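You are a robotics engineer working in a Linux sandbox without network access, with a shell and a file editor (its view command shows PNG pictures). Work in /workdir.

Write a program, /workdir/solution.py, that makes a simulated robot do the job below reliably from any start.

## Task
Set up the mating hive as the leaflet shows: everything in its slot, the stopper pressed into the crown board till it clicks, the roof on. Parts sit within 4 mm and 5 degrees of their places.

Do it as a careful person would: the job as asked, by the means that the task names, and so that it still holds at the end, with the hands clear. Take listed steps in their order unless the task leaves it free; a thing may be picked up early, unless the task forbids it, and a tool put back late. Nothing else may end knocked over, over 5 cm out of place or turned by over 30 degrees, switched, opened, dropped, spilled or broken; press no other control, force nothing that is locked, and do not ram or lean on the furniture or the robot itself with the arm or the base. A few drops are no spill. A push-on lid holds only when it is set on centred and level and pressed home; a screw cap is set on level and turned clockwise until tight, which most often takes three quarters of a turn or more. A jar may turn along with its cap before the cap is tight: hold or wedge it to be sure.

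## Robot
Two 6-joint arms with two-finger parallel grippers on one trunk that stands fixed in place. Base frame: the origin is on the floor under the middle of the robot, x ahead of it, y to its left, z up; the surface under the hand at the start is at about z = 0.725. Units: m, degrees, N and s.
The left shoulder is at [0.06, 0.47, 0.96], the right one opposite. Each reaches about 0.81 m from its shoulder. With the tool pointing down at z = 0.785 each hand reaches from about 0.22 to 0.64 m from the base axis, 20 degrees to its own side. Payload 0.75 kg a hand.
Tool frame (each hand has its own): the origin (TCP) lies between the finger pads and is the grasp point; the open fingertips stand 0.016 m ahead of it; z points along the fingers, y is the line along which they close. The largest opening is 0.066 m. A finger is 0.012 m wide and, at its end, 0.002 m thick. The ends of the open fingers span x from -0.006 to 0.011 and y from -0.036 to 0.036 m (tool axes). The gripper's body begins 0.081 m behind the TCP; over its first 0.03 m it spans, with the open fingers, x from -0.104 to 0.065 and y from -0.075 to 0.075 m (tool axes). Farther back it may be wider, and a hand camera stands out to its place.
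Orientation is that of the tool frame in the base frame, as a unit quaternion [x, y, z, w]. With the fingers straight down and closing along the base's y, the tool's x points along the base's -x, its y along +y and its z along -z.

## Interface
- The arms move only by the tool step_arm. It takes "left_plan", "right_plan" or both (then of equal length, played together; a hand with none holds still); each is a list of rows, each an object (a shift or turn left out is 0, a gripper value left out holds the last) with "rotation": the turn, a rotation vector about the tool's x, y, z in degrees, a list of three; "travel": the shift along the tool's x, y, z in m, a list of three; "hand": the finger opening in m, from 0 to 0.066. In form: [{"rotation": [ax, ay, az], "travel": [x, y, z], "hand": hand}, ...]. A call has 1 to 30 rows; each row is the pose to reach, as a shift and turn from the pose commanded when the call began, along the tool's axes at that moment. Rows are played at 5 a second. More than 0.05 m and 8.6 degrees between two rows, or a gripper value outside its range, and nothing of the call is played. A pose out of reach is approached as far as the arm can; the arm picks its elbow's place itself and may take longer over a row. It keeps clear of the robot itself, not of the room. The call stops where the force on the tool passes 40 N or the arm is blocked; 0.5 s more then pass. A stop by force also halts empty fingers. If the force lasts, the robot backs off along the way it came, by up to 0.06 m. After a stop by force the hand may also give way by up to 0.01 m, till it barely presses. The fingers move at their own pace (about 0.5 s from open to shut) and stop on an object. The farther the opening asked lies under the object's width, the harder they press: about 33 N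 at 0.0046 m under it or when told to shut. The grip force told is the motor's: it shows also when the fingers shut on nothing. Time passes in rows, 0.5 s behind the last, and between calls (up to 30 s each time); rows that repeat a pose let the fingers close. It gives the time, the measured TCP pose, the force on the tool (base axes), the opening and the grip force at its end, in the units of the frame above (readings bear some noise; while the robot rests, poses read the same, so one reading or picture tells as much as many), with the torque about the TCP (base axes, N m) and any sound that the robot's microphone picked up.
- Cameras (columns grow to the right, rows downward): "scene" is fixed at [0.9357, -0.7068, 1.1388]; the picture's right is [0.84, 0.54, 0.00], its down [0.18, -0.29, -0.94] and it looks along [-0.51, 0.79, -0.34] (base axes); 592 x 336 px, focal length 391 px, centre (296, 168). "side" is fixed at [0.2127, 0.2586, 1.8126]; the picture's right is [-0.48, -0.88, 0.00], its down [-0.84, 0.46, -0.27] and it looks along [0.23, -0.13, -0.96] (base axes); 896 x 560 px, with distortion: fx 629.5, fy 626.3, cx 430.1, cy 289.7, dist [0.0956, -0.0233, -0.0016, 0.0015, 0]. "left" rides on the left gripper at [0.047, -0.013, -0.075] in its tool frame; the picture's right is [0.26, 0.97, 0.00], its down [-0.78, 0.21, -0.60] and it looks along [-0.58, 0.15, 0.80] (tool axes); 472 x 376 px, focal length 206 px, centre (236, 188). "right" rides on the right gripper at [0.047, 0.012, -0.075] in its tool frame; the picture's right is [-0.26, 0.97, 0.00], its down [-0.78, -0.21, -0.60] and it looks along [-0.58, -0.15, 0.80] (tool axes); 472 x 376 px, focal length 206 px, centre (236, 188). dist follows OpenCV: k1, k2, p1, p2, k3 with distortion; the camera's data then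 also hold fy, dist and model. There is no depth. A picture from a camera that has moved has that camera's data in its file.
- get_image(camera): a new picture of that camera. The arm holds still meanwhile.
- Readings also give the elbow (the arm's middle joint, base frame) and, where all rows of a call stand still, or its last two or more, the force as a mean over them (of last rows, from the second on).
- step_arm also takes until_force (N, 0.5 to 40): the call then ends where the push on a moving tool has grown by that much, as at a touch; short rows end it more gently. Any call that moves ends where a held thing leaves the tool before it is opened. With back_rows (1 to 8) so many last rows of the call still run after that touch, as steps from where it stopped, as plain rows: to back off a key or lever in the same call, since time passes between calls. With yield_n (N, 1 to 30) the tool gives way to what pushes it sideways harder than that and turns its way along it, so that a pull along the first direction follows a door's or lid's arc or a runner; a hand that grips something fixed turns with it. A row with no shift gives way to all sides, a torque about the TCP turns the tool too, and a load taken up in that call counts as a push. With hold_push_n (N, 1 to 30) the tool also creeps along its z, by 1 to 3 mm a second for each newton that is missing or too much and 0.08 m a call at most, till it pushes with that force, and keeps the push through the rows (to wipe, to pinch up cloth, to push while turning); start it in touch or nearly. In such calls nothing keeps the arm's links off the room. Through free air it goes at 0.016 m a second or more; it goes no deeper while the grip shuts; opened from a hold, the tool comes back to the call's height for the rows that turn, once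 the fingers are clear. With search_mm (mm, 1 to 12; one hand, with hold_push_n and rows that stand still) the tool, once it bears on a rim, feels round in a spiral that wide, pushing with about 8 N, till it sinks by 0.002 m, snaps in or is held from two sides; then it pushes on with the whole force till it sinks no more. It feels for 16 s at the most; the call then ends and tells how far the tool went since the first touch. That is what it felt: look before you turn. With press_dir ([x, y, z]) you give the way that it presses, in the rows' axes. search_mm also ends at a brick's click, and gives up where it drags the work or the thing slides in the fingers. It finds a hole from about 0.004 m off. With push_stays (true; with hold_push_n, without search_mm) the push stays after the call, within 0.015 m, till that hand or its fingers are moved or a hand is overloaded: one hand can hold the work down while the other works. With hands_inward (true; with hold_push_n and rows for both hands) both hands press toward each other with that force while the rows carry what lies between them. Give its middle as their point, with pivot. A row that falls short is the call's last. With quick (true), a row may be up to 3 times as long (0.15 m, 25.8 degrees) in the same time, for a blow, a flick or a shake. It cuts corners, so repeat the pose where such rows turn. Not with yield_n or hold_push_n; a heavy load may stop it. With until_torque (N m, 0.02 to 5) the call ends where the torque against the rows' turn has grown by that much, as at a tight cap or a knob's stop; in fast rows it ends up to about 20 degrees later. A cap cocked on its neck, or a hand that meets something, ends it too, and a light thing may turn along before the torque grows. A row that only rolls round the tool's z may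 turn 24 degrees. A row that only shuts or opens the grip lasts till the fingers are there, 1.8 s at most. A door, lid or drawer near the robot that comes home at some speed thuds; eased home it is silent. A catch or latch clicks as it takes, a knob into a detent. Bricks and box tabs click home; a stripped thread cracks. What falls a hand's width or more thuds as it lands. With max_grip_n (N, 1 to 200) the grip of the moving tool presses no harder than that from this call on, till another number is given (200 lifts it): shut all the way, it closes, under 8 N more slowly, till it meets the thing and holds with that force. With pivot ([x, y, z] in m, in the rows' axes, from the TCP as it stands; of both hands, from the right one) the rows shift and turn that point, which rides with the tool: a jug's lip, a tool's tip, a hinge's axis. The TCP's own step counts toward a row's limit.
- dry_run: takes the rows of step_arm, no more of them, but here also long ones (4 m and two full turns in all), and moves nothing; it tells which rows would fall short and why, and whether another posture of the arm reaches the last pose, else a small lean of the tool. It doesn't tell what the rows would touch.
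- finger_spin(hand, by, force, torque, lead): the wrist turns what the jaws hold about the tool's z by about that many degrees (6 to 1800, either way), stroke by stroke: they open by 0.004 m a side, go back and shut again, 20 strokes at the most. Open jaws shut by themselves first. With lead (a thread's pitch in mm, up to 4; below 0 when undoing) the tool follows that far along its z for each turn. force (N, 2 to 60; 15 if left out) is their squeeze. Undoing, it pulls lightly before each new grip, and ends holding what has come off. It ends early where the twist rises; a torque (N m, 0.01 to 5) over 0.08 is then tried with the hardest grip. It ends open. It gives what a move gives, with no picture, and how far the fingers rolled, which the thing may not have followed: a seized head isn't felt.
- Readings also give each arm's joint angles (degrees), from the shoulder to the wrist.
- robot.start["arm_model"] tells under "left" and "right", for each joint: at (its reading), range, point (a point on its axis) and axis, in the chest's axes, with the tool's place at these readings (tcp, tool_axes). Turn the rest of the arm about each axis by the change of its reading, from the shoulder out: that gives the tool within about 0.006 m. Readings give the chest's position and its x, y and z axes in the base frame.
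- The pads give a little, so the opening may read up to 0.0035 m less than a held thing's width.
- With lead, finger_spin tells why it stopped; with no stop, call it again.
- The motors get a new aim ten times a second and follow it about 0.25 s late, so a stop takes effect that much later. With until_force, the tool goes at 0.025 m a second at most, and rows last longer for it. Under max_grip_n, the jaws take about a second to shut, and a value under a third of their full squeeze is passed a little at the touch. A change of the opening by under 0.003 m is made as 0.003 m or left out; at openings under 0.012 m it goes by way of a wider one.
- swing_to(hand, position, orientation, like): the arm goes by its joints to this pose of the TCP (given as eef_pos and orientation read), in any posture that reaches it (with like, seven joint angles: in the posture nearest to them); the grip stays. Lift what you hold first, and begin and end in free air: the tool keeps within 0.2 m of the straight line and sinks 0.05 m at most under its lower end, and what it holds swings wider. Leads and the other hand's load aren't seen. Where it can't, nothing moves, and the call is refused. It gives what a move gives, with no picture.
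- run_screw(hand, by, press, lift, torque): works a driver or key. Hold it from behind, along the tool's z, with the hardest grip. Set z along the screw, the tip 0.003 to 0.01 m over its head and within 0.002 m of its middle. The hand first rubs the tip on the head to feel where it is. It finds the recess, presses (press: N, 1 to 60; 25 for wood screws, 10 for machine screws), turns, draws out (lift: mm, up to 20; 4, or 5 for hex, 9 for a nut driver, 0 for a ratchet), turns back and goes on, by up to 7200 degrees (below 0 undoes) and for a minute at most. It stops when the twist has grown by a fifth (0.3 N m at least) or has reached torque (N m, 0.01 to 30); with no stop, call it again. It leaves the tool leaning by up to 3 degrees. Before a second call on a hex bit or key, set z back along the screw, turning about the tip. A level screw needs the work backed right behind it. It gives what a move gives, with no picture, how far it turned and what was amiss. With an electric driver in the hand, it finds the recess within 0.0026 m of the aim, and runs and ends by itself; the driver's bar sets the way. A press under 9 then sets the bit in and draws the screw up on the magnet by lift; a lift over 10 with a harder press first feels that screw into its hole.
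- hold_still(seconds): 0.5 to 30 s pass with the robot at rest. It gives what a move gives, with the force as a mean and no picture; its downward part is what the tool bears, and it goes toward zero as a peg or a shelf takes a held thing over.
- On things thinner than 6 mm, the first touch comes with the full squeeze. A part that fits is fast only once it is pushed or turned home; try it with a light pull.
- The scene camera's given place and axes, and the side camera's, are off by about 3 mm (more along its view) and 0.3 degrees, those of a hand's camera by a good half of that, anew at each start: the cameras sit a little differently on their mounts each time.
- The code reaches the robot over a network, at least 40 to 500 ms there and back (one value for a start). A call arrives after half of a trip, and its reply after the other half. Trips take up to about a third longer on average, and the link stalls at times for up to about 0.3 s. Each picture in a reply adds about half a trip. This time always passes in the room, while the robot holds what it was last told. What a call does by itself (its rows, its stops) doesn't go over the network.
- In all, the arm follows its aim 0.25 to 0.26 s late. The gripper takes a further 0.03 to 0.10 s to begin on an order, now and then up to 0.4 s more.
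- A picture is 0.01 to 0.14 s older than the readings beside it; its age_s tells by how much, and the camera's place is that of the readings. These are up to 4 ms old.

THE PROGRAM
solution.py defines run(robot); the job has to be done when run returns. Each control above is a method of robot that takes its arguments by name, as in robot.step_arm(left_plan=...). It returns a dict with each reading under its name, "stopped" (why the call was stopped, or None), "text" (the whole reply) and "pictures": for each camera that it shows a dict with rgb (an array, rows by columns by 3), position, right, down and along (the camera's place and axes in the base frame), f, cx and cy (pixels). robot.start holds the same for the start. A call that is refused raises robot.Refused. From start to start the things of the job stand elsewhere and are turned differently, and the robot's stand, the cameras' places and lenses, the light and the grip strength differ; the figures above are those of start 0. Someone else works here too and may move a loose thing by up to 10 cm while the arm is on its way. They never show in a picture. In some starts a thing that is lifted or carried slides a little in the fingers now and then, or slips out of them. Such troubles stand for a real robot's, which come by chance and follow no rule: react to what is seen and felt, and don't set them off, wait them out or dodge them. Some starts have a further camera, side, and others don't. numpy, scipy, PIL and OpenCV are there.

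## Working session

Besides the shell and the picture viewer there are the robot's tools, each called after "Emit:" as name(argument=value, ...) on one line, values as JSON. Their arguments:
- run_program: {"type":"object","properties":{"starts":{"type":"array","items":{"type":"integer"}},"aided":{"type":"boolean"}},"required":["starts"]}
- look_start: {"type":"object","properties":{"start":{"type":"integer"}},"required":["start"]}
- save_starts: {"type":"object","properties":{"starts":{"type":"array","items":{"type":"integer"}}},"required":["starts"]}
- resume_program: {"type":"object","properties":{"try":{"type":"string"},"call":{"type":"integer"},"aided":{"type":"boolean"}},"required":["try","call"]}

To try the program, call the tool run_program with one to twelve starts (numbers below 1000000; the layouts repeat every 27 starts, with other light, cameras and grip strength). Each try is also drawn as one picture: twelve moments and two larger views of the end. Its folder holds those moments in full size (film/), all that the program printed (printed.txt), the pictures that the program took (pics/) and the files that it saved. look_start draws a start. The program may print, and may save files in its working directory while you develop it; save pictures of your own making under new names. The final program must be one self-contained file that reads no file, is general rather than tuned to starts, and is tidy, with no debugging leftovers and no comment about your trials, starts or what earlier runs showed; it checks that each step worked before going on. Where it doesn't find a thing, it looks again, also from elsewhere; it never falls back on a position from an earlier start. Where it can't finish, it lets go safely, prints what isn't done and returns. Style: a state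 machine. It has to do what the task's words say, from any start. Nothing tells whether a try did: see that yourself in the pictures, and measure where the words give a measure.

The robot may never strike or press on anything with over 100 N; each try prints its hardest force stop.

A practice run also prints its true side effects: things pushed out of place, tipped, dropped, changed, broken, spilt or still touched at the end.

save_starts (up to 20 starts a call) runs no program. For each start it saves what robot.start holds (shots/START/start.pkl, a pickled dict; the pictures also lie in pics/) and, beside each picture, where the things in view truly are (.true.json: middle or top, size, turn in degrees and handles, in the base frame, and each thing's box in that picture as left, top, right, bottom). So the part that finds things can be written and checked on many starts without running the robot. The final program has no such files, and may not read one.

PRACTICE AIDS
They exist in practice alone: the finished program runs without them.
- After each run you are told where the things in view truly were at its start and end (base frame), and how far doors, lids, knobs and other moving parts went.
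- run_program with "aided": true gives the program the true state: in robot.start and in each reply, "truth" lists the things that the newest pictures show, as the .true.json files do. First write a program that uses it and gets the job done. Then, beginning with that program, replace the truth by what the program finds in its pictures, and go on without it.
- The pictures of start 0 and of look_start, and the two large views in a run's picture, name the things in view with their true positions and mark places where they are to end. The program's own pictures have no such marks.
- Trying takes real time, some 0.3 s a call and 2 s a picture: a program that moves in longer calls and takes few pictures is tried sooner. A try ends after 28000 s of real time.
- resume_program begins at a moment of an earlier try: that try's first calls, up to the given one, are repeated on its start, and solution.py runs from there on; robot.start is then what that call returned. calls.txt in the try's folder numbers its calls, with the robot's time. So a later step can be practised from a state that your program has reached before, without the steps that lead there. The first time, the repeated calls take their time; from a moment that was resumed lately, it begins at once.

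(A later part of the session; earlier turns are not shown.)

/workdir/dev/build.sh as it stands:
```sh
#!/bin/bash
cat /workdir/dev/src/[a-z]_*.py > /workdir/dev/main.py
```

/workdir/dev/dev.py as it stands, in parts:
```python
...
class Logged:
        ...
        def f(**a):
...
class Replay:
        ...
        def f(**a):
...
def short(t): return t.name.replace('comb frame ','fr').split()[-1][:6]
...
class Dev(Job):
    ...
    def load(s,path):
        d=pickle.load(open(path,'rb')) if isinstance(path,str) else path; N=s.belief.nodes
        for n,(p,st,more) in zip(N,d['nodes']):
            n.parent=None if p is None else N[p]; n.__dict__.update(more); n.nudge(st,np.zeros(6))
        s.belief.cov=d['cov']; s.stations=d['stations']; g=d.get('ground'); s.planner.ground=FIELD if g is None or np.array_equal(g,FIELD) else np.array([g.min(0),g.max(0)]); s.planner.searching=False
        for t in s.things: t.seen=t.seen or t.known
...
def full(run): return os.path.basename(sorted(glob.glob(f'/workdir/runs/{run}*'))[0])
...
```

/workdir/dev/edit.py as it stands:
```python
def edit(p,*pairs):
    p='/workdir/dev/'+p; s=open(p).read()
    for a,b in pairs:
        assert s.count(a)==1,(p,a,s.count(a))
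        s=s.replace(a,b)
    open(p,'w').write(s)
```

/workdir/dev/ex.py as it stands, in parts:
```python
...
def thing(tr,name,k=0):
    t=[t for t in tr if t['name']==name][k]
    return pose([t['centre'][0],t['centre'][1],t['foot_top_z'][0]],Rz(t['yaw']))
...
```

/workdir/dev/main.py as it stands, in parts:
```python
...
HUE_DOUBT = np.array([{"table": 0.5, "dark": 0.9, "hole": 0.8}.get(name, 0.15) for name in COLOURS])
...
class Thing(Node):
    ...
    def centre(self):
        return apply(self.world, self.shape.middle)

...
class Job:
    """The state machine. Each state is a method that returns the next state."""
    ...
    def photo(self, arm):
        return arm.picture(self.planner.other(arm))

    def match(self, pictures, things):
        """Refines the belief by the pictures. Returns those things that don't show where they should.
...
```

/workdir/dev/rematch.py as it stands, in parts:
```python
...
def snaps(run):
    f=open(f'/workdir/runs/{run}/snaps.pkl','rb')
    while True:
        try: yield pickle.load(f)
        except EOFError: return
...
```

```bash
cd /workdir/dev; cat ovs.sh; ls ../runs/064_start3027/ | head; ls ../runs/064_start3027/pics | sed -n '1,3p'; ls ../runs/064_start3027/pics | grep -c png; cat src/c_vision.py
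```

```text
#!/bin/bash
# ovs.sh RUN scale n...
r=$(ls -d /workdir/runs/$1* | head -1); s=$2; shift; shift
python3 - "$r" "$s" "$@" <<'P'
import sys,glob,cv2,numpy as np
r,s=sys.argv[1],float(sys.argv[2]); T=[]
for n in sys.argv[3:]:
    f=sorted(glob.glob(f'{r}/ov/{int(n.split("_")[0]):04d}_{n.split("_")[1] if "_" in n else ""}*'))[0]; im=cv2.imread(f)
    for k in range(im.shape[1]//944):
        t=cv2.resize(im[:,944*k:944*k+944],None,fx=s,fy=s,interpolation=cv2.INTER_AREA); cv2.putText(t,n,(5,20),0,.7,(0,255,255),2); T.append(t)
c=min(len(T),int(1500/(944*s)))
while len(T)%c: T.append(T[0]*0)
cv2.imwrite('/workdir/v/a.png',np.vstack([np.hstack(T[i:i+c]) for i in range(0,len(T),c)]))
P
calls.txt
cases
film
film.png
log.pkl
log.txt
ov
pics
printed.txt
snaps.pkl
000_left.json
000_left.png
000_right.json
527


# ------------------------------------------------------------------ what is known

class Node:
    """A frame that rides on its parent, or stands in the room if it has none."""

    def __init__(self, name, T=EYE, parent=None):
        self.name, self.T, self.parent, self.slot = name, T, parent, None

    @property
    def world(self):
        return self.T if self.parent is None else self.parent.world @ self.T

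    def rides_on(self, other):
        return self is other or (self.parent is not None and self.parent.rides_on(other))

    def state(self):
        return self.T

    def nudge(self, state, step):
        self.T = state @ step_pose(step)

    def basis(self):
        """The step of this frame for each of its uncertain quantities."""
        return np.eye(6)

    def sway(self, size):
        """The step of this frame in the room, as a function of all uncertain quantities."""
        M = np.zeros((6, size)) if self.parent is None else adjoint(inv(self.T)) @ self.parent.sway(size)
        M[:, self.slot] += self.basis()
        return M


class Belief:
    """The joint covariance of all nodes, six quantities each."""

    def __init__(self):
        self.nodes, self.cov = [], np.zeros((0, 0))

    def reset(self, node, doubt):
        if node.slot is None:
            node.slot = slice(len(self.cov), len(self.cov) + 6)
            self.nodes.append(node)
            self.cov = np.pad(self.cov, (0, 6))
        self.cov[node.slot, :] = self.cov[:, node.slot] = 0
        self.loosen(node, doubt)

    def loosen(self, node, doubt):
        self.cov[node.slot, node.slot] += doubt @ doubt.T

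    def relative(self, node, other):
        size = len(self.cov)
        return node.sway(size) - adjoint(inv(node.world) @ other.world) @ other.sway(size)

    def save(self):
        return [(n, n.parent, n.state()) for n in self.nodes], self.cov.copy()

    def restore(self, saved):
        for node, parent, state in saved[0]:
            node.parent = parent
            node.nudge(state, np.zeros(6))
        self.cov = saved[1].copy()


# ------------------------------------------------------------------ fitting shapes to pictures

def features(rgb):
    """Brightness and two colour ratios, on a logarithmic scale."""
    c = np.log(np.asarray(rgb, np.float32) + 12)
    r, g, b = c[..., 0], c[..., 1], c[..., 2]
    return np.stack([(r + g) * 0.3, (r - g) * 1.2, b - (r + g) / 2], -1)


def colour_fit(seen, expected):
    """1 where the hue and saturation seen agree with those expected, falling to 0."""
    c, e = seen[..., 1:], expected[..., 1:]
    strength = (e * e).sum(-1)
    scale = np.clip((c * e).sum(-1) / (strength + 1e-6), 0.55, 1.35)
    off = ((c - scale[..., None] * e) ** 2).sum(-1)
    return 1 / (1 + (off / (0.02 + 0.03 * strength)) ** 2)


def sample(image, uv):
    uv = uv.astype(np.float32)
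    return cv2.remap(image, uv[..., 0], uv[..., 1], cv2.INTER_LINEAR, borderMode=cv2.BORDER_REPLICATE)


def cast(things, o, d):
    """Distance, material and normal of what each ray meets first."""
    far, material, normal = np.full(len(d), np.inf), np.zeros(len(d), int), np.tile([0.0, 0, 1], (len(d), 1))
    for thing in things:
        T = thing.world
        R = T[:3, :3]
        rays, distance, stuff, n = thing.shape.cast((o - T[:3, 3]) @ R, d @ R)
        nearer = distance < far[rays]
        rays = rays[nearer]
        far[rays], material[rays], normal[rays] = distance[nearer], stuff[nearer], n[nearer] @ R.T
    return far, material, normal


class Picture:
    def __init__(self, data, camera):
        self.camera, self.rgb = camera, data["rgb"]
        self.f = np.array([data["f"], data.get("fy", data["f"])])
        self.centre = np.array([data["cx"], data["cy"]]) - 0.5
        self.distortion = data.get("dist")
        self.size = np.array(self.rgb.shape[1::-1])
        self.soft = cv2.GaussianBlur(self.rgb.astype(np.float32), (0, 0), 0.6)
        self.features = features(self.soft)
        self.hidden = np.zeros(self.rgb.shape[:2], np.uint8)

    def project(self, points):
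        local = apply(inv(self.camera.world), points)
        u = local[..., :2] / np.maximum(local[..., 2:], MM)
        if self.distortion is not None:
            k1, k2, p1, p2 = self.distortion[:4]
            x, y = u[..., 0], u[..., 1]
            r2 = np.minimum(x * x + y * y, 2)
            g = 1 + k1 * r2 + k2 * r2 * r2
            u = np.stack([x * g + 2 * p1 * x * y + p2 * (r2 + 2 * x * x), y * g + p1 * (r2 + 2 * y * y) + 2 * p2 * x * y], -1)
        return u * self.f + self.centre

    def cover(self, hulls, margin, mask=None):
        """Marks the pixels behind convex bodies, given by their corners, as hidden."""
        mask = self.hidden if mask is None else mask
        depth = apply(inv(self.camera.world), hulls)[..., 2]
        for corners, ahead in zip(self.project(hulls), depth):
            if ahead.max() > 0.01:
                outline = cv2.convexHull(np.clip(corners, -3e4, 3e4).astype(np.int32))
                cv2.fillConvexPoly(mask, outline, 1)
                cv2.polylines(mask, [outline], True, 1, 2 * margin)

    def shows(self, uv, border=2):
        inside = np.all((uv >= border) & (uv <= self.size - 1 - border), -1)
        at = np.clip(np.rint(uv), 0, self.size - 1).astype(int)
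        return inside & (self.hidden[at[..., 1], at[..., 0]] == 0)


class Outline:
    """The visible edge points of one thing in one picture, with the look of both sides."""

    def __init__(self, picture, thing, scene, most=350):
        self.picture, self.thing = picture, thing
        T, eye = thing.world, picture.camera.world[:3, 3]
        points, ways = apply(T, thing.shape.points), thing.shape.ways @ T[:3, :3].T
        uv = picture.project(points)
        i = np.flatnonzero(picture.shows(uv) & ((points - eye) @ picture.camera.world[:3, 2] > 0.02))
        ray = unit(points[i] - eye)
        seen = cast(scene, eye, ray)[0] > np.linalg.norm(points[i] - eye, axis=1) - 0.4 * MM
        i, ray = i[seen], ray[seen]
        along = picture.project(points[i] + ways[i] * MM) - uv[i]
        normal = unit(along[:, ::-1] * [-1, 1])
        across = unit(np.cross(ray, ways[i]))
        across *= np.sign(((picture.project(points[i] + across * MM) - uv[i]) * normal).sum(1))[:, None]
        beside = unit(ray + across * np.array([0.25, -0.25, 2, -2])[:, None, None] / picture.f[0])
        far, material, facing = (x.reshape(4, len(i), *x.shape[1:]) for x in cast(scene, eye, beside.reshape(-1, 3)))
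        up = np.clip(facing[..., 2:], 0, 1)
        looks = LOOKS[material, 0] * up + LOOKS[material, 1] * (1 - up)
        contrast = np.linalg.norm(looks[0] - looks[1], axis=1)
        crease = (np.abs((facing[0] * facing[1]).sum(1)) < 0.5) | (np.ptp(np.minimum(far[:2], 9), axis=0) > 0.015)
        crowded = (np.linalg.norm(looks[:2] - looks[2:], axis=2) > 0.12) | ((facing[:2] * facing[2:]).sum(2) < 0.5)
        length = np.minimum(np.linalg.norm(along, axis=1) * Shape.STEP / MM / 3, 1)
        weight = np.where(contrast > 0.12, np.minimum(contrast / 0.5, 1), 0.25 * crease) * length * 0.35 ** crowded.sum(0)
        change = looks[0] - looks[1] + looks[2] - looks[3]
        k = np.flatnonzero(weight > 0.04)
        stride = max(1, len(k) / most)
        k = k[(np.arange(int(len(k) / stride)) * stride).astype(int)]
        self.points, self.normal, self.weight = thing.shape.points[i[k]], normal[k], weight[k] * stride
        self.looks, self.doubt = looks[2:, k], HUE_DOUBT[material[2:, k]]
        self.change, self.signed = unit(change[k]), np.linalg.norm(change[k], axis=1) > 0.24

    def profile(self, reach, pitch):
        """How much each place along each point's normal looks like that edge, and where it is."""
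        uv = self.picture.project(apply(self.thing.world, self.points))
        gap, count = int(round(1 / pitch)), int(math.ceil(reach / pitch))
        t = np.arange(-count - 2 * gap, count + 2 * gap + 1) * pitch
        at = uv[:, None] + t[:, None] * self.normal[:, None]
        seen, light = sample(self.picture.features, at), sample(self.picture.soft, at)
        glare = np.clip((light[..., 0] - 238) / 15, 0, 0.85)

        def aside(values, pixels):
            return values[:, (2 + pixels) * gap:values.shape[1] - (2 - pixels) * gap]

        change = aside(seen, 1) - aside(seen, -1)
        size = np.linalg.norm(change, axis=-1)
        agree = (change * self.change[:, None]).sum(-1) / (size + 1e-6)
        score = np.where(self.signed[:, None], np.clip(agree, 0, 1), 0.8) * size ** 2 / (size ** 2 + 0.006)
        for pixels, look, doubt in zip((2, -2), self.looks, self.doubt[..., None]):
            doubt = np.maximum(doubt, aside(glare, pixels) * (look[:, :1] > GLARING))
            score *= doubt + (1 - doubt) * colour_fit(aside(seen, pixels), look[:, None])
        slope = np.linalg.norm(aside(light, 1) - aside(light, -1), axis=-1)
        before, here, after = slope[:, :-2], slope[:, 1:-1], slope[:, 2:]
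        peak = np.pad((here >= before) & (here > after), ((0, 0), (1, 1)))
        fine = np.clip(0.5 * (before - after) / np.minimum(before - 2 * here + after, -1e-6), -0.5, 0.5)
        shown = self.picture.shows(at, 1)
        return score * peak * aside(shown, 2) * aside(shown, -2), aside(t[None], 0) + np.pad(fine, ((0, 0), (1, 1))) * pitch

    def jacobian(self):
        """Pixels along the normals for a step of the thing."""
        nearby = self.picture.project(apply(self.thing.world, self.points + np.eye(4, 3)[:, None] * 1e-4))
        slope = ((nearby[:3] - nearby[3]) * self.normal).sum(2).T * 1e4
        return np.c_[slope, np.cross(self.points, slope)]


class Fit:
    """Moves the nodes, within their uncertainty, till the things' edges fall on those seen."""
    TRUST = 0.25
    SHAKE = spread(0.15, 0.15, 0.25, 0.05, 0.05, 0.05)

    def __init__(self, belief, pictures, things, scene, tries=3, reach=60):
        self.belief, self.things, self.scene, self.reach = belief, things, scene, reach
        self.pairs = [(p, t) for p in pictures for t in things]
        self.start = [(node, node.state()) for node in belief.nodes]
        self.rng = np.random.default_rng(0)
        self.whiten()
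        self.z, self.cov = np.zeros(self.root.shape[1]), np.eye(self.root.shape[1])
        self.draw()
        results = []
        for z in self.guesses(tries):
            self.set(z)
            self.refine(3.5, 2.2, 1.5)
            self.refine(1.3, 1.0)
            results.append((self.judge(), self.z))
        self.set(max(results, key=lambda r: r[0])[1])
        self.refine(1.0, 0.8)
        self.merit = self.judge()

    def whiten(self):
        """Finds the few independent unit normal quantities that show in the pictures."""
        M = np.array([self.belief.relative(t, p.camera) for p, t in self.pairs])
        scaled = (M * np.array([1, 1, 1, 0.1, 0.1, 0.1])[:, None]).reshape(-1, M.shape[2])
        size, way = np.linalg.eigh(scaled @ self.belief.cov @ scaled.T)
        keep = size > 1e-10
        self.root = self.belief.cov @ scaled.T @ (way[:, keep] / np.sqrt(size[keep]))
        self.steps = dict(zip(self.pairs, M @ self.root))

    def set(self, z):
        self.z, x = z, self.root @ z
        for node, state in self.start:
            node.nudge(state, x[node.slot])

    def draw(self):
        self.lines = [o for o in (Outline(p, t, self.scene) for p, t in self.pairs) if len(o.points) > 2]
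        if self.lines:
            self.J = np.vstack([o.jacobian() @ self.steps[o.picture, o.thing] for o in self.lines])
            self.weight = np.concatenate([o.weight for o in self.lines])
            ends = np.cumsum([0] + [len(o.points) for o in self.lines])
            self.rows = [slice(a, b) for a, b in zip(ends, ends[1:])]

    def profiles(self, reach, pitch=1.0):
        return (np.vstack(x) for x in zip(*(o.profile(reach, pitch) for o in self.lines)))

    def guesses(self, tries, draws=500):
        """Distinct starting points, from random sets of likely edge matches."""
        if not self.lines:
            return [self.z]
        wander = np.linalg.norm(self.J, axis=1)
        reach = int(np.clip(2.5 * np.percentile(wander, 85) + 2, 4, self.reach))
        score, at = self.profiles(reach)
        odds = (score ** 2 * self.weight[:, None] * np.exp(-0.5 * (at / (1.5 * wander[:, None] + 1)) ** 2)).ravel()
        if odds.sum() <= 0:
            return [self.z]
        Z = [self.z[None]]
        for k in (2, 3, 4, 6):
            pick = self.rng.choice(len(odds), (draws, k), p=odds / odds.sum())
            A = self.J[pick // score.shape[1]]
            Z.append((A * np.linalg.solve(A @ A.transpose(0, 2, 1) + 0.7 * np.eye(k), at.ravel()[pick][..., None])).sum(1))
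        Z = np.vstack(Z)
        some = self.rng.permutation(len(score))[:300]
        J, weight = self.J[some], self.weight[some] * len(score) / len(some)
        score, at, rows = score[some].astype(np.float32), at[some], np.arange(len(some))
        apart = np.subtract.outer(*[np.arange(score.shape[1], dtype=np.float32)] * 2)
        for width in (2.5, 1.8, 1.2):
            near = score[:, None, :] * np.exp(-0.5 * (apart / width) ** 2)
            where = np.clip(np.rint(Z @ J.T) + reach, 0, 2 * reach).astype(int)
            value = near.max(2)[rows, where] * weight
            best = np.argsort(0.5 * (Z * Z).sum(1) - self.TRUST * value.sum(1))[:60]
            goal = at[rows, near.argmax(2)[rows, where[best]]]
            WJ = value[best][:, :, None] * J * self.TRUST / width
            Z = np.linalg.solve(WJ.transpose(0, 2, 1) @ J + np.eye(J.shape[1]), (WJ * goal[:, :, None]).sum(1)[..., None])[..., 0]
        out = []
        for z in Z:
            if len(out) < tries and all(np.average((J @ (z - y)) ** 2, weights=weight) > 4 for y in out):
                out.append(z)
        return out

    def matches(self, width):
        score, at = self.profiles(2.5 * width + 1, 0.5 if width < 2 else 1.0)
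        near = score * np.exp(-0.5 * (at / width) ** 2)
        rows, k = np.arange(len(near)), near.argmax(1)
        return near[rows, k] * self.weight, at[rows, k]

    def refine(self, *widths):
        self.draw()
        for width in widths if self.lines else ():
            value, goal = self.matches(width)
            self.stiffness = value * self.TRUST / (0.5 * width) ** 2
            WJ = self.J * self.stiffness[:, None]
            self.set(self.z + np.linalg.solve(WJ.T @ self.J + np.eye(len(self.z)), WJ.T @ goal - self.z))

    def judge(self):
        """Sets for each thing the edge length that should show, and the share of it that does."""
        self.due, found, self.convincing = dict.fromkeys(self.things, 0.0), dict.fromkeys(self.things, 0.0), []
        if self.lines:
            value = self.matches(1.0)[0]
            for line, rows in zip(self.lines, self.rows):
                found[line.thing] += value[rows].sum()
                self.due[line.thing] += line.weight.sum()
                if value[rows].sum() > 5 + 0.1 * line.weight.sum():
                    self.convincing.append((line, rows))
        self.share = {t: found[t] / (self.due[t] + 1) for t in self.things}
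        return self.TRUST * (sum(found.values()) - 0.3 * sum(self.due.values())) - 0.5 * self.z @ self.z

    def keep(self):
        """Narrows the belief by what was clearly seen, allowing for small errors of shape and lens."""
        gain = np.eye(len(self.z))
        for line, rows in self.convincing:
            J, steps = line.jacobian(), self.steps[line.picture, line.thing]
            told = (J * self.stiffness[rows, None]).T @ J
            shake = adjoint(inv(line.thing.world) @ line.picture.camera.world) @ self.SHAKE
            gain += steps.T @ np.linalg.solve(np.eye(6) + told @ shake @ shake.T, told) @ steps
        self.belief.cov = self.belief.cov - self.root @ (np.eye(len(gain)) - np.linalg.inv(gain)) @ self.root.T
```

```bash
cd /workdir/dev; cat dev.py; cat src/d_search.py; cat rematch.py
```

```text
"""Development harness: logs, overlays, replay."""
import os
os.environ.setdefault('OMP_NUM_THREADS','1'); os.environ.setdefault('OPENBLAS_NUM_THREADS','1')
import sys, time, pickle, traceback, glob, re
sys.path.insert(0,'/workdir/dev')
import main
from main import *
from world import true_pose, NAMES
np.set_printoptions(precision=2,suppress=True,linewidth=200)
def _print(*a):
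    print(*a)
    if isinstance(a[-1],ValueError): traceback.print_exc(file=sys.stdout)
main.print=_print
class Logged:
    def __init__(s,r):
        s.t0=time.time(); s.r=r; s.start=r.start; s.Refused=r.Refused; s.n=0; s.clock=0; s.truth={}; s.f=open('log.pkl','wb'); s.put('start',{},r.start)
    def put(s,name,a,rep):
        pickle.dump((name,a,rep),s.f); s.f.flush()
        if isinstance(rep,dict):
            s.clock=rep.get('clock',s.clock)
            if name!='get_image': s.last=rep
            if rep.get('truth'): s.truth=rep['truth']
    def __getattr__(s,name):
        def f(**a):
            try: rep=getattr(s.r,name)(**a)
            except s.Refused as e: s.put(name,a,str(e)); raise
            s.n+=1; s.put(name,a,rep)
            if time.time()-s.t0>4500: raise TimeoutError('dev limit')
            if name!='get_image':
                extra=[l for l in rep['text'].split('\n') if l.strip() and not l.startswith(('clock','left_','right_','chest','left joints allow','right joints allow','stops so far'))]
                if extra: print('   [%d] %s'%(s.n,' | '.join(extra)[:400]))
            return rep
        return f
def read_log(run):
    f=open(f'/workdir/runs/{run}/log.pkl','rb'); out=[]
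    while True:
        try: out.append(pickle.load(f))
        except EOFError: return out
def read_first(run): return pickle.load(open(f'/workdir/runs/{run}/log.pkl','rb'))[2]
class Replay:
    class Refused(Exception): pass
    def __init__(s,run): s.L=read_log(run); s.start=s.L[0][2]; s.i=0; s.n=0; s.clock=0; s.truth={}
    def __getattr__(s,name):
        def f(**a):
            s.i+=1
            if s.i>=len(s.L): raise SystemExit('end of log')
            n,b,rep=s.L[s.i]
            if n!=name or set(a)!=set(b) and name!='get_image' or a.get('camera')!=b.get('camera'): raise SystemExit(f'diverged at {s.i}: {name} {list(a)} vs {n} {list(b)}')
            if isinstance(rep,str): raise s.Refused(rep)
            s.n+=1; s.clock=rep.get('clock',s.clock)
            if name!='get_image': s.last=rep
            if rep.get('truth'): s.truth=rep['truth']
            return rep
        return f
def overlay(job,pictures,things,tag,k=2):
    ims=[]; dots=[]
    for p in pictures[:4]:
        im=cv2.resize(p.rgb,None,fx=k,fy=k,interpolation=cv2.INTER_CUBIC)
        for t in things:
            o=Outline(p,t,list(dict.fromkeys(job.known()+[t])),900)
            if not len(o.points): continue
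            score,at=o.profile(3.5,0.5); v=(score*np.exp(-0.5*at**2)).max(1)
            for u,x in zip((p.project(apply(t.world,o.points))+.5)*k-.5,v): im[int(round(u[1])),int(round(u[0]))]=(0,255,0) if x>.45 else (0,0,255) if x>.15 else (255,0,255)
        ims.append(im)
    os.makedirs('ov',exist_ok=True); cv2.imwrite(f'ov/{job.robot.n:04d}_{tag}.jpg',np.hstack(ims)[...,::-1],[1,92,cv2.IMWRITE_JPEG_SAMPLING_FACTOR,cv2.IMWRITE_JPEG_SAMPLING_FACTOR_444])
def short(t): return t.name.replace('comb frame ','fr').split()[-1][:6]
def vs_truth(job,things):
    out=[]
    for t in things:
        c=[u for u in job.robot.truth or () if t.name.startswith(u['name'])]
        if c and t.name!='leaflet':
            u=min(c,key=lambda u:np.linalg.norm(u['centre']-t.centre())); T=t.world
            out.append('%s%s y%+.0f t%.0f/%.0f'%(short(t),((t.centre()-u['centre'])*1000).round(0),(math.degrees(math.atan2(T[1,0],T[0,0]))-u['yaw']+90)%180-90,math.degrees(math.acos(min(1,T[2,2]))),u['tilt']))
    return ' '.join(out)
class Dev(Job):
    def say(s,*a): print('%4d %5.0fs'%(s.robot.n,s.robot.clock),*a,flush=True)
    depth=0
    def match(s,pictures,things):
        if not s.depth: s.snap(pictures,things)
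        t0=time.process_time(); s.depth+=1; lost=super().match(pictures,things); s.depth-=1
        if s.depth: return lost
        f=s.fit; txt=' '.join('%s %.2f/%.0f'%(short(t),f.share[t],f.due[t]) for t in f.things if f.due[t]>1)
        held=[t for t in things if t in s.parts and (isinstance(t.parent,Arm) or t.parent is s.hive) and s.hive in things and t is s.part]
        for t in held:
            g=min(t.goals,key=lambda g:angle_between(g,inv(s.hive.world)@t.world)); e=step_between(g,inv(s.hive.world)@t.world)
            txt+=' | off %s %s'%((g[:3,:3]@e[:3]*1000).round(1),np.degrees(g[:3,:3]@e[3:]).round(1))
        s.say('match',''.join(p.camera.arm.name[0] for p in pictures),txt,'LOST '+str([t.name for t in lost]) if lost else '','%.1fs'%(time.process_time()-t0),vs_truth(s,things[:2]))
        overlay(s,pictures,things,'m'); return lost
    def case(s,thing,pictures):
        os.makedirs('cases',exist_ok=True)
        P=[(dict(rgb=p.rgb,f=p.f[0],cx=p.centre[0]+.5,cy=p.centre[1]+.5),s.arms.index(p.camera.arm),p.camera.read,p.hidden,p.truth) for p in pictures]
        pickle.dump((s.data(),s.things.index(thing),P),open('cases/%04d_%s.pkl'%(s.robot.n,short(thing)),'wb'))
    def spot(s,thing,pictures,*more,**kw):
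        if thing.tumbles and len(pictures)>1: s.case(thing,pictures)
        t0=time.process_time(); ok=super().spot(thing,pictures,*more,**kw)
        if ok or len(pictures)>1: s.say('spot',thing.name,len(pictures),ok,'%.2f/%.0f'%(s.fit.share[thing],s.fit.due[thing]) if ok else '',thing.centre().round(3),'%.1fs'%(time.process_time()-t0),vs_truth(s,[thing]) if ok else '')
        if ok: overlay(s,list({p:0 for p,t in s.fit.pairs}),s.family(thing),'s'+short(thing))
        return ok
    def lower(s,arm,T,points,*a):
        ok=super().lower(arm,T,points,*a)
        s.say('   lower',ok,((arm.T-T)[:3,3]*1000).round(1),'miss %.1f'%(arm.miss(T,points)*1000),'F',s.robot.last.get(arm.name+'_ft_force')); return ok
    def take(s,arm,thing,grip):
        T=thing.world@grip.T
        s.say('take',arm.name,thing.name,'tilt %.0f'%math.degrees(math.acos(np.clip(-T[2,2],-1,1))),'q',joints_for(arm.shoulder,T).round(0),'w %.1f'%(grip.width*1000)); super().take(arm,thing,grip); s.say('   width %.1f'%(arm.width*1000))
    def choose(s):
        if not getattr(s,'told',0): s.told=1; s.say('ALL',vs_truth(s,s.known()),[a.error for a in s.arms])
        s.dump(); return super().choose()
    def photo(s,arm):
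        p=super().photo(arm); p.n=s.robot.n; p.truth=s.robot.truth; return p
    def snap(s,pictures,things):
        with open('snaps.pkl','ab') as f: pickle.dump(dict(s.data(),n=s.robot.n,pics=[p.n for p in pictures],things=[s.things.index(t) for t in things],part=s.part and s.things.index(s.part)),f)
    def dump(s): os.makedirs('st',exist_ok=True); pickle.dump(s.data(),open(f'st/{s.robot.n:04d}.pkl','wb'))
    def data(s):
        idx=lambda n:None if n is None else s.belief.nodes.index(n)
        d={'nodes':[(idx(n.parent),n.state(),{k:getattr(n,k) for k in ('known','seen','tumbles','placed','bias','way','aim','aim_is_exact','opening','read','width') if hasattr(n,k)}) for n in s.belief.nodes],'cov':s.belief.cov,'stations':s.stations,'ground':s.planner.ground}
        return d
    def load(s,path):
        d=pickle.load(open(path,'rb')) if isinstance(path,str) else path; N=s.belief.nodes
        for n,(p,st,more) in zip(N,d['nodes']):
            n.parent=None if p is None else N[p]; n.__dict__.update(more); n.nudge(st,np.zeros(6))
        s.belief.cov=d['cov']; s.stations=d['stations']; g=d.get('ground'); s.planner.ground=FIELD if g is None or np.array_equal(g,FIELD) else np.array([g.min(0),g.max(0)]); s.planner.searching=False
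        for t in s.things: t.seen=t.seen or t.known
class Surveyor(Dev):
    def survey(s):
        s.look_round(SURVEY); s.say('ALL',vs_truth(s,s.known()),[a.error for a in s.arms]); s.dump()
def survey(robot):
    out=sys.stdout; sys.stdout=open('log.txt','w'); Surveyor(Logged(robot)).run(); sys.stdout.close(); sys.stdout=out
def run(robot,resume=None):
    out=sys.stdout; sys.stdout=open('log.txt','w',buffering=1)
    try: run_(robot,resume)
    finally: sys.stdout.close(); sys.stdout=out
    L=open('log.txt').read().split('\n'); c=Counter(re.sub(r'[0-9.]{3,}','',l)[:70] for l in L if l.startswith(('Trouble','Not done','The hive is','Traceback')))
    print('; '.join('%s x%d'%kv for kv in c.items()),'|',L[-2][:160])
def run_(robot,resume=None):
    t0=time.time()
    if resume:
        class R:
            start=dict(robot.start,**{k:v for k,v in read_first(resume[0]).items() if k not in('truth',)})
            def __getattr__(s,n): return getattr(robot,n)
        r=Logged(R()); job=Dev(r); job.load(f'/workdir/runs/{resume[0]}/st/{resume[1]:04d}.pkl'); r.n=resume[1]
    else: r=Logged(robot); job=Dev(r)
    try: job.run()
    except Exception: traceback.print_exc(file=sys.stdout)
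    job.say('END placed',[short(p) for p in job.parts if p.placed],'real %.0fs'%(time.time()-t0))
def full(run): return os.path.basename(sorted(glob.glob(f'/workdir/runs/{run}*'))[0])
def resumed(run):
    m=re.search(r"\('(\w+)',(\d+)\)",open(f'/workdir/runs/{run}/solution.py').read()); return m and (m[1],int(m[2]))
if __name__=='__main__':
    os.system('rm -rf /tmp/rp'); os.makedirs('/tmp/rp'); os.chdir('/tmp/rp'); name=full(sys.argv[1]); r=Replay(name); job=Dev(r); R=resumed(name)
    if R: job.load(f'/workdir/runs/{R[0]}/st/{R[1]:04d}.pkl'); r.n=R[1]
    job.run()


# ------------------------------------------------------------------ searching by colour

FIELD = np.array([(0.16, -0.58), (0.72, 0.58)])


def table_look(picture):
    """The features of the bare table in this picture."""
    x, y = np.meshgrid(np.linspace(0.25, 0.65, 50), np.linspace(-0.55, 0.55, 120))
    points = np.c_[x.ravel(), y.ravel(), np.full(x.size, TABLE)]
    uv = picture.project(points)
    seen = sample(picture.features, uv[None])[0][picture.shows(uv)]
    seen = seen[np.all(np.abs(seen - TABLE_LOOK) < (0.42, 0.17, 0.2), 1)]
    return np.median(seen, 0) if len(seen) > 100 else TABLE_LOOK


def palette(picture):
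    """Four looks of each material in this picture's light, from dull to bright, where its colours may burn out."""
    up, side = np.moveaxis(LOOKS + table_look(picture) - TABLE_LOOK, 1, 0)
    bright, red, blue = np.moveaxis([side, (side + up) / 2, up, up + (0.12, 0, 0)], 2, 0)
    logs = np.stack([bright + red / 4, bright - red / 4, bright + 0.6 * blue], -1) / 0.6
    return features(np.minimum(np.exp(logs) - 12, 255))


def likeness(seen, looks, shade=1.0):
    """For each pixel, from 0 to 1, how much it is like one of the looks. Being darker counts by the share shade."""
    best = 0
    for look in looks:
        strength = np.linalg.norm(look[..., 1:] - TABLE_LOOK[1:], axis=-1, keepdims=True)
        off = (seen - look) / np.float32((0.2, 0.06, 0.07) + strength * (0, 0.12, 0.15))
        off[..., 0] *= np.where(off[..., 0] < 0, shade, 1)
        best = np.maximum(best, 1 / (1 + (off * off).sum(-1) / 4) ** 3)
    return best


def look_alike(shape, materials):
    """Whether a shape shows any colour much like one of the materials. The leaflet shows them all."""
    return shape is LEAFLET or any(np.linalg.norm(LOOKS[a, 0, 1:] - LOOKS[b, 0, 1:]) < 0.45 for a in shape.materials for b in materials)


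def scattered(places, scores, count, crowd):
    """The indices of the best places, but of no more than a crowd close together."""
    out = []
    for k in np.argsort(-scores)[:50 * count]:
        if len(out) < count and (np.linalg.norm(places[out] - places[k], axis=1) < 0.06).sum() < crowd:
            out.append(k)
    return out


class Hunt:
    """Finds poses at which the outline of a convex body is filled with its colours, and no more."""
    WAYS = np.array([(math.cos(a), math.sin(a)) for a in np.arange(0.2, 2 * math.pi, math.pi / 6)], np.float32)

    def __init__(self, pictures, hull, materials, others, rng):
        self.hull, self.rng, self.views = hull, rng, []
        self.middle = (hull.min(0) + hull.max(0)) / 2
        for picture in pictures:
            covered, mistakable = picture.hidden.copy(), picture.hidden.copy()
            for other in others:
                for mask in (covered, mistakable)[:1 + look_alike(other.shape, materials)]:
                    picture.cover(apply(other.world, other.shape.hull)[None], 1, mask)
            looks = palette(picture)[:3]
            like = likeness(picture.features, looks[:, list(materials)].reshape(-1, 3))
            like = like / (like + likeness(picture.features, looks[:1, MATERIAL["table"]]) + 0.08) * (mistakable == 0)
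            shown = (covered == 0) | (like > 0.4)
            self.views.append((picture, np.pad((like - 0.4) * shown, 1), np.pad(shown, 1)))

    def score(self, poses):
        return self.measure(poses)[0]

    def fill(self, T):
        """How much the part of the body that shows, at a pose, has its colours."""
        _, inside, showing = self.measure(T[None])
        return (0.4 * showing + inside)[0] / (showing[0] + 0.1)

    def measure(self, poses):
        total = np.zeros((3, len(poses)))
        for picture, like, shown in self.views:
            middle = apply(poses, self.middle[None])[:, 0]
            ahead = (middle - picture.camera.world[:3, 3]) @ picture.camera.world[:3, 2] > 0.08
            i = np.flatnonzero(ahead & (np.abs(picture.project(middle) - picture.size / 2) < picture.size * 0.6).all(1))
            uv = picture.project(apply(poses[i], self.hull)).astype(np.float32)
            rim = np.take_along_axis(uv, (uv @ self.WAYS.T).argmax(1)[..., None], 1)
            rim = np.concatenate([rim, (rim + np.roll(rim, 1, 1)) / 2, (rim + 3 * np.roll(rim, 1, 1)) / 4], 1)
            centre = rim.mean(1, keepdims=True)
            out = rim - centre
            band = unit(out) * (2 + 0.06 * np.linalg.norm(out, axis=2, keepdims=True))
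            rings = np.stack([centre + out * 0.45, rim - band, rim + 1.3 * band])
            u, v = np.moveaxis(np.clip(rings + 1.5, 0, picture.size + 1).astype(int), -1, 0)
            colour = like[v, u].mean(2)
            inside, showing = (0.4, 0.6) @ colour[:2], (0.4, 0.6) @ shown[v[:2], u[:2]].mean(2)
            total[:, i] += inside - 0.8 * colour[2] * showing, inside, showing
        return total

    def stand(self, places, turns):
        """Poses with the middle over x, y and the lowest corner at z."""
        poses = np.tile(EYE, (len(places), 1, 1))
        poses[:, :3, :3] = turns
        poses[:, :3, 3] = places - np.c_[(turns @ self.middle)[:, :2], (turns[:, 2] @ self.hull.T).min(1)]
        return poses

    def field(self):
        """Where the body's middle may be; that of a large one also somewhat beyond the arms' reach."""
        return FIELD + [(0, 0), (np.ptp(self.hull, axis=0).max() / 6, 0)]

    def best(self, rests, tumbled=False, count=4, draws=7000):
        """The likeliest poses, resting on the table in one of the given ways or lying anyhow."""
        rng = self.rng
        places = np.c_[rng.uniform(*self.field(), (draws, 2)), np.full(draws, TABLE)]
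        turns = Rotation.from_rotvec(rng.uniform(-math.pi, math.pi, (draws, 1)) * (0, 0, 1)).as_matrix()
        turns = turns @ np.array(rests)[rng.integers(len(rests), size=draws), :3, :3]
        return self.climb(places, turns, tumbled, count)

    def fallen(self, T, draws=30000):
        """The likeliest poses after a fall from the given one, on top of whatever was below."""
        rng, middle = self.rng, apply(T, self.middle)
        heights = TABLE + rng.random(draws) * np.clip(middle[2] - TABLE, 0, 0.14)
        places = np.c_[middle[:2] + rng.normal(size=(draws, 2)) * 0.045, heights]
        turns = Rotation.from_rotvec(rng.normal(size=(draws, 3)) * rng.choice((0.1, 0.4, 1.5), (draws, 1))).as_matrix()
        return self.climb(places, turns @ T[:3, :3], True, 3)

    def climb(self, places, turns, tumbled, count):
        rng = self.rng
        keep = scattered(places, self.score(self.stand(places, turns)), 40, 10)
        places, turns = places[keep], turns[keep]
        free = np.array([1, 1, tumbled, tumbled, tumbled, 1])
        for k, size in enumerate((1, 1, 0.5, 0.5, 0.25, 0.12) + (0.7, 0.5, 0.35, 0.25, 0.25, 0.12) * 2 * tumbled):
            steps = rng.normal(size=(len(places), 30, 6)) * free * size * (0.014, 0.014, 0.008, 0.4, 0.4, 0.4)
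            steps[:, 0] = 0
            near = (places[:, None] + steps[..., :3]).reshape(-1, 3)
            near = np.clip(near, *np.c_[self.field(), (TABLE, np.inf)])
            turned = Rotation.from_rotvec(steps[..., 3:].reshape(-1, 3)).as_matrix() @ np.repeat(turns, 30, 0)
            scores = self.score(self.stand(near, turned)).reshape(-1, 30)
            keep = scores.argmax(1) + 30 * np.arange(len(places))
            keep = keep[np.argsort(-scores.max(1))[:max(70 - 6 * k, 14)]]
            places, turns, scores = near[keep], turned[keep], scores.flat[keep]
        poses, out = self.stand(places, turns), []
        for k in np.argsort(-scores):
            if scores[k] > max(0.15, 0.45 * scores.max()) and not any(self.same(poses[k], poses[i]) for i in out):
                out.append(k)
        return list(poses[out][scattered(places[out], scores[out], count, 2)])

    def same(self, A, B):
        apart = np.linalg.norm(apply(A, self.hull)[:, None] - apply(B, self.hull), axis=2)
        return apart.min(1).mean() < 0.008 + 0.06 * np.ptp(self.hull, axis=0).max()


class Rummage(Hunt):
    """Finds poses of a thing that may lie on or in others: its faces explain the pictures better than these do."""

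    def __init__(self, pictures, shape, others, ground, rng):
        self.hull, self.middle, self.rng, self.views = shape.hull, shape.middle, rng, []
        self.solid, self.room = shape.solid, sum((other.boxes() for other in others), TABLE_TOP)
        materials = sorted(shape.materials)
        self.points, self.normals, stuff = shape.skin()
        self.layer = np.searchsorted(materials, stuff)
        for picture in pictures:
            seen, looks = cv2.resize(picture.features, picture.size // 2, interpolation=cv2.INTER_AREA), palette(picture)
            rows, columns = np.indices(seen.shape[:2])
            seen = np.stack([seen, cv2.GaussianBlur(seen, (0, 0), 1.5)])
            eye, R = picture.camera.world[:3, 3], picture.camera.world[:3, :3]
            rays = unit(np.c_[(np.c_[columns.ravel(), rows.ravel()] * 2 + 0.5 - picture.centre) / picture.f, np.ones(rows.size)]) @ R.T
            depth, expected, _ = (x.reshape(*rows.shape, *x.shape[1:]) for x in cast(others, eye, rays))
            foot = (eye + rays * (TABLE - eye[2]) / np.minimum(rays[:, 2:], -MM))[:, :2].reshape(*rows.shape, 2)
            unknown = np.isinf(depth) & ((foot < ground[0] - 0.04) | (foot > ground[1] + 0.04)).any(2) | (expected == MATERIAL["paper"])
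            like = np.array([likeness(seen, looks[:, m], 0.7).max(0) for m in materials])
            odds = np.log((0.75 * like + 0.2 * like.max(0) + 0.05) / (likeness(seen, looks[:, expected], 0.5).max(0) + 0.05)) / 3
            odds = np.where(unknown, np.minimum(odds, (like - 0.7) / 3), odds)
            depth[picture.hidden[::2, ::2] > 0] = 0
            self.views.append((picture, np.pad(odds, ((0, 0), (1, 1), (1, 1))), np.pad(depth, 1)))

    def score(self, poses):
        """Less for floating, and for reaching into other things."""
        gaps = self.solid.gaps(poses, self.room, 0.015) if len(poses) < 5000 else 0
        return self.measure(poses)[0] - 12 * len(self.views) * np.maximum(np.abs(gaps) - 0.003, 0)

    def fill(self, T):
        odds, showing = self.measure(T[None])
        return 0.4 + odds[0] / (showing[0] + 0.1)

    def measure(self, poses):
        some = slice(None, 40 if len(poses) > 5000 else 160)
        points, normals, layer = np.float32(self.points[some]), np.float32(self.normals[some]), self.layer[some]
        total = np.zeros((2, len(poses)))
        for picture, odds, depth in self.views:
            local = np.float32(inv(picture.camera.world) @ poses)
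            at = apply(local, points)
            far = np.sqrt((at * at).sum(2))
            facing = np.maximum(-(at * (normals @ np.swapaxes(local[:, :3, :3], 1, 2))).sum(2) / far, 0)
            uv = at[..., :2] / np.maximum(at[..., 2:], MM) * np.float32(picture.f / 2) + np.float32(picture.centre / 2 + 1.25)
            u, v = np.moveaxis(np.clip(uv, 0, picture.size // 2 + 1).astype(int), -1, 0)
            showing = 4 * facing * (far < depth[v, u] + 0.004)
            total += (showing * odds[layer, v, u]).mean(1), showing.mean(1)
        return total
# rematch.py RUN n0 n1 [chain]: runs the recorded matches again with the present code
from dev import *
def snaps(run):
    f=open(f'/workdir/runs/{run}/snaps.pkl','rb')
    while True:
        try: yield pickle.load(f)
        except EOFError: return
def rematch(run,n0,n1,chain=False):
    name=full(run); r=Replay(name); R=resumed(name); calls=[x for x in r.L[1:] if not isinstance(x[2],str)]; base=R[1] if R else 0
    os.system('rm -rf /tmp/rp'); os.makedirs('/tmp/rp'); os.chdir('/tmp/rp'); job=Dev(r); job.snap=lambda *a:None; last=None
    for S in snaps(name):
        if not n0<=S['n']<=n1: continue
        N=job.belief.nodes
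        if last is None or not chain or [x[0] for x in S['nodes']]!=[x[0] for x in last['nodes']]:
            job.load(S)
            for t in job.things:
                if last and isinstance(t.parent,Arm) and t.grips: job.belief.reset(t,t.at_pads(spread(2, 0.4, 2, 0.8, 3.5, 0.6)))
        else:
            for k in range(last['n'],S['n']):
                if calls[k-base][0]!='get_image':
                    for a in job.arms: a.sense(calls[k-base][2])
            for t in (job.things[k] for k in S['things']):
                if isinstance(t.parent,Arm): job.belief.loosen(t,t.doubt(0.3))
                if t is job.hive: job.belief.loosen(t,t.doubt(0.2))
        last=S; pics=[]; job.part=None if S['part'] is None else job.things[S['part']]
        for n in S['pics']:
            _,a,rep=calls[n-1-base]; r.n=n; r.truth=rep.get('truth') or r.truth; arm=job.arms[a['camera']=='right']
            arm.call=lambda *x,**k:rep; pics.append(job.photo(arm))
        job.match(pics,[job.things[k] for k in S['things']])
    return job
if __name__=='__main__': rematch(sys.argv[1],int(sys.argv[2]),int(sys.argv[3]),len(sys.argv)>4)
```

```bash
cd /workdir/dev; ./ovs.sh 064_start3027 0.5 461 464 466 472 477
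```

```text
(no output)
```

View /workdir/v/a.png

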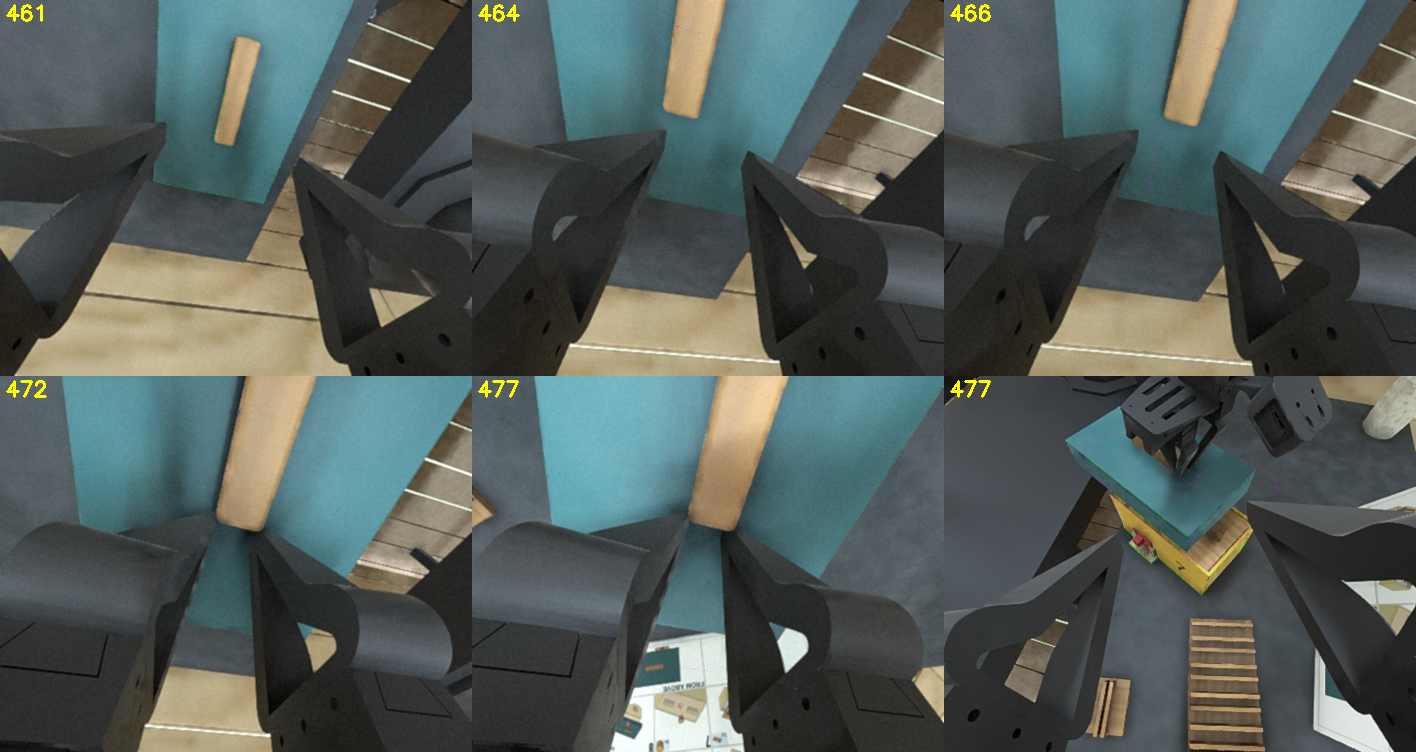

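```bash
cd /workdir/dev; python - <<'E'
from edit import edit
edit('src/c_vision.py',
("""        self.looks, self.doubt = looks[2:, k], HUE_DOUBT[material[2:, k]]
""","""        self.looks, self.doubt = looks[2:, k], HUE_DOUBT[material[2:, k]]
        self.sorts = np.c_[np.ones(len(k)), np.abs(thing.shape.ways[i[k]]) < 0.5]
"""),
('''        """Sets for each thing the edge length that should show, and the share of it that does."""
        self.due, found, self.convincing = dict.fromkeys(self.things, 0.0), dict.fromkeys(self.things, 0.0), []
''','''        """Sets for each thing the edge length that should show, and the share of it that does: of all its edges,
        and the least among those across any one of its axes, which alone tell of a shift along it."""
        (due, found), self.convincing = ({t: np.zeros(4) for t in self.things} for _ in range(2)), []
'''),
("""                found[line.thing] += value[rows].sum()
                self.due[line.thing] += line.weight.sum()
""","""                found[line.thing] += value[rows] @ line.sorts
                due[line.thing] += line.weight @ line.sorts
"""),
("""        self.share = {t: found[t] / (self.due[t] + 1) for t in self.things}
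        return self.TRUST * (sum(found.values()) - 0.3 * sum(self.due.values())) - 0.5 * self.z @ self.z
""","""        self.due, self.share = {t: due[t][0] for t in due}, {t: found[t][0] / (due[t][0] + 1) for t in due}
        self.crosswise = {t: ((found[t] + 3) / (due[t] + 3)).min() for t in due}
        self.raw = found, due
        return self.TRUST * sum(found[t][0] - 0.3 * due[t][0] for t in due) - 0.5 * self.z @ self.z
"""))
E
./build.sh; cat > cross.py <<'E'
from rematch import *
def go(name):
    r=Replay(name); calls=[x for x in r.L[1:] if not isinstance(x[2],str)]
    job=Dev(r); job.snap=lambda *a:None
    for S in snaps(name):
        if len(S['pics'])!=1 or S['n']<24 or S['n']>700: continue
        job.load(S); things=[job.things[k] for k in S['things']]
        if not any(t.parent is None and t in (job.hive,*job.parts) for t in things): continue
        pics=[]
        for n in S['pics']:
            _,a,rep=calls[n-1]; r.n=n; r.truth=rep.get('truth') or r.truth; arm=job.arms[a['camera']=='right']
            arm.call=lambda *x,**k:rep; pics.append(job.photo(arm))
        job.match=Job.match.__get__(job); lost=job.match(pics,things); f=job.fit
        for t in f.things:
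            if t.parent is None and t in (job.hive,*job.parts) and f.due[t]>12:
                c=[u for u in r.truth or () if t.name.startswith(u['name'])]
                e=min([np.linalg.norm(u['centre']-t.centre()) for u in c] or [-1])
                fo,du=f.raw[0][t],f.raw[1][t]; k=((fo+3)/(du+3)).argmin()
                print(name,S['n'],short(t),len(things),'%.2f %.0f %.3f %.1f %.1f %.0f'%(f.share[t],f.due[t],f.crosswise[t],fo[k],du[k],e*1000),flush=True)
for a in sys.argv[1:]: go(full(a))
E
R=($(ls ../runs | grep -E '^06[34]_')); (timeout 560 python cross.py ${R[@]:0:12} > /tmp/c1.txt 2>&1 &) ; timeout 560 python cross.py ${R[@]:12:12} > /tmp/c2.txt 2>&1; sleep 5; cat /tmp/c1.txt /tmp/c2.txt | wc -l; cat /tmp/c1.txt /tmp/c2.txt | sort -k7 -n | head -50
```

```text
750
063_start3015 393 board 1 0.01 219 0.020 1.4 219.0 73
063_start3013 208 feeder 1 0.01 206 0.022 1.5 205.8 102
064_start3031 519 roof 1 0.11 184 0.024 0.2 133.9 49
064_start3029 63 hive 1 0.13 355 0.025 3.6 259.3 74
064_start3024 469 stoppe 1 0.00 73 0.042 0.2 73.2 95
064_start3027 466 roof 1 0.29 235 0.053 0.5 63.9 50
064_start3023 495 stoppe 1 0.00 52 0.055 0.1 52.2 92
064_start3034 517 stoppe 1 0.00 38 0.074 0.0 38.1 86
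064_start3027 464 roof 1 0.34 166 0.076 0.4 42.1 50
064_start3028 71 slide 1 0.24 150 0.207 19.6 106.0 11
064_start3028 73 slide 6 0.30 184 0.247 25.6 113.0 11
063_start3020 31 hive 12 0.43 94 0.249 5.2 30.1 3
064_start3025 51 slide 3 0.26 141 0.257 24.1 102.1 2
063_start3013 187 hive 7 0.26 132 0.260 27.3 113.9 5
063_start3016 50 slide 7 0.33 183 0.272 28.6 113.1 7
063_start3020 277 hive 9 0.27 262 0.274 57.7 218.9 1
064_start3033 53 slide 3 0.31 181 0.274 28.0 110.0 3
063_start3017 51 slide 4 0.30 148 0.278 24.7 96.7 2
063_start3013 170 hive 12 0.44 653 0.281 103.5 376.5 3
063_start3013 189 hive 7 0.38 210 0.290 28.6 106.0 3
063_start3013 534 roof 5 0.31 54 0.308 12.0 45.7 11
064_start3032 81 slide 4 0.39 167 0.309 27.9 97.0 4
063_start3018 58 slide 1 0.37 131 0.320 24.3 82.3 5
063_start3013 174 hive 7 0.41 540 0.325 89.4 281.0 3
064_start3029 136 slide 1 0.31 68 0.327 17.5 59.9 5
064_start3032 41 slide 13 0.28 33 0.327 6.8 27.0 2
064_start3029 138 slide 1 0.37 68 0.328 6.9 27.1 5
063_start3013 174 feeder 7 0.45 49 0.335 8.3 30.7 2
063_start3021 57 exclud 4 0.40 46 0.337 4.2 18.4 7
064_start3027 389 roof 2 0.36 91 0.342 23.5 74.6 5
064_start3030 26 feeder 13 0.33 33 0.342 4.4 18.6 12
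064_start3033 520 roof 2 0.30 47 0.344 14.2 47.1 1
063_start3013 193 hive 12 0.37 84 0.345 16.7 53.9 2
064_start3032 46 roof 14 0.37 30 0.348 5.4 21.2 8
063_start3020 230 hive 9 0.37 437 0.352 90.1 261.4 2
064_start3029 66 roof 13 0.34 90 0.359 17.4 53.9 2
063_start3020 35 feeder 7 0.37 54 0.360 13.6 43.2 4
063_start3017 444 stoppe 1 0.33 65 0.361 21.3 64.5 4
063_start3022 42 hive 13 0.49 199 0.362 30.9 90.7 4
063_start3013 51 slide 7 0.39 177 0.368 37.2 106.2 5
063_start3020 51 hive 1 0.41 281 0.369 83.8 232.0 2
063_start3020 31 board 12 0.27 21 0.371 6.0 21.4 3
064_start3029 70 slide 13 0.38 51 0.372 13.4 41.1 6
063_start3013 34 hive 1 0.42 412 0.379 112.7 302.2 4
063_start3015 52 slide 8 0.37 114 0.380 24.6 69.7 4
063_start3016 409 roof 2 0.36 81 0.383 29.3 81.5 3
063_start3020 422 board 2 0.42 257 0.387 61.9 164.8 4
063_start3020 33 hive 6 0.39 114 0.393 37.0 98.7 3
064_start3029 557 roof 6 0.39 76 0.393 14.6 41.6 1
063_start3017 441 stoppe 1 0.35 54 0.395 19.4 53.6 4
```

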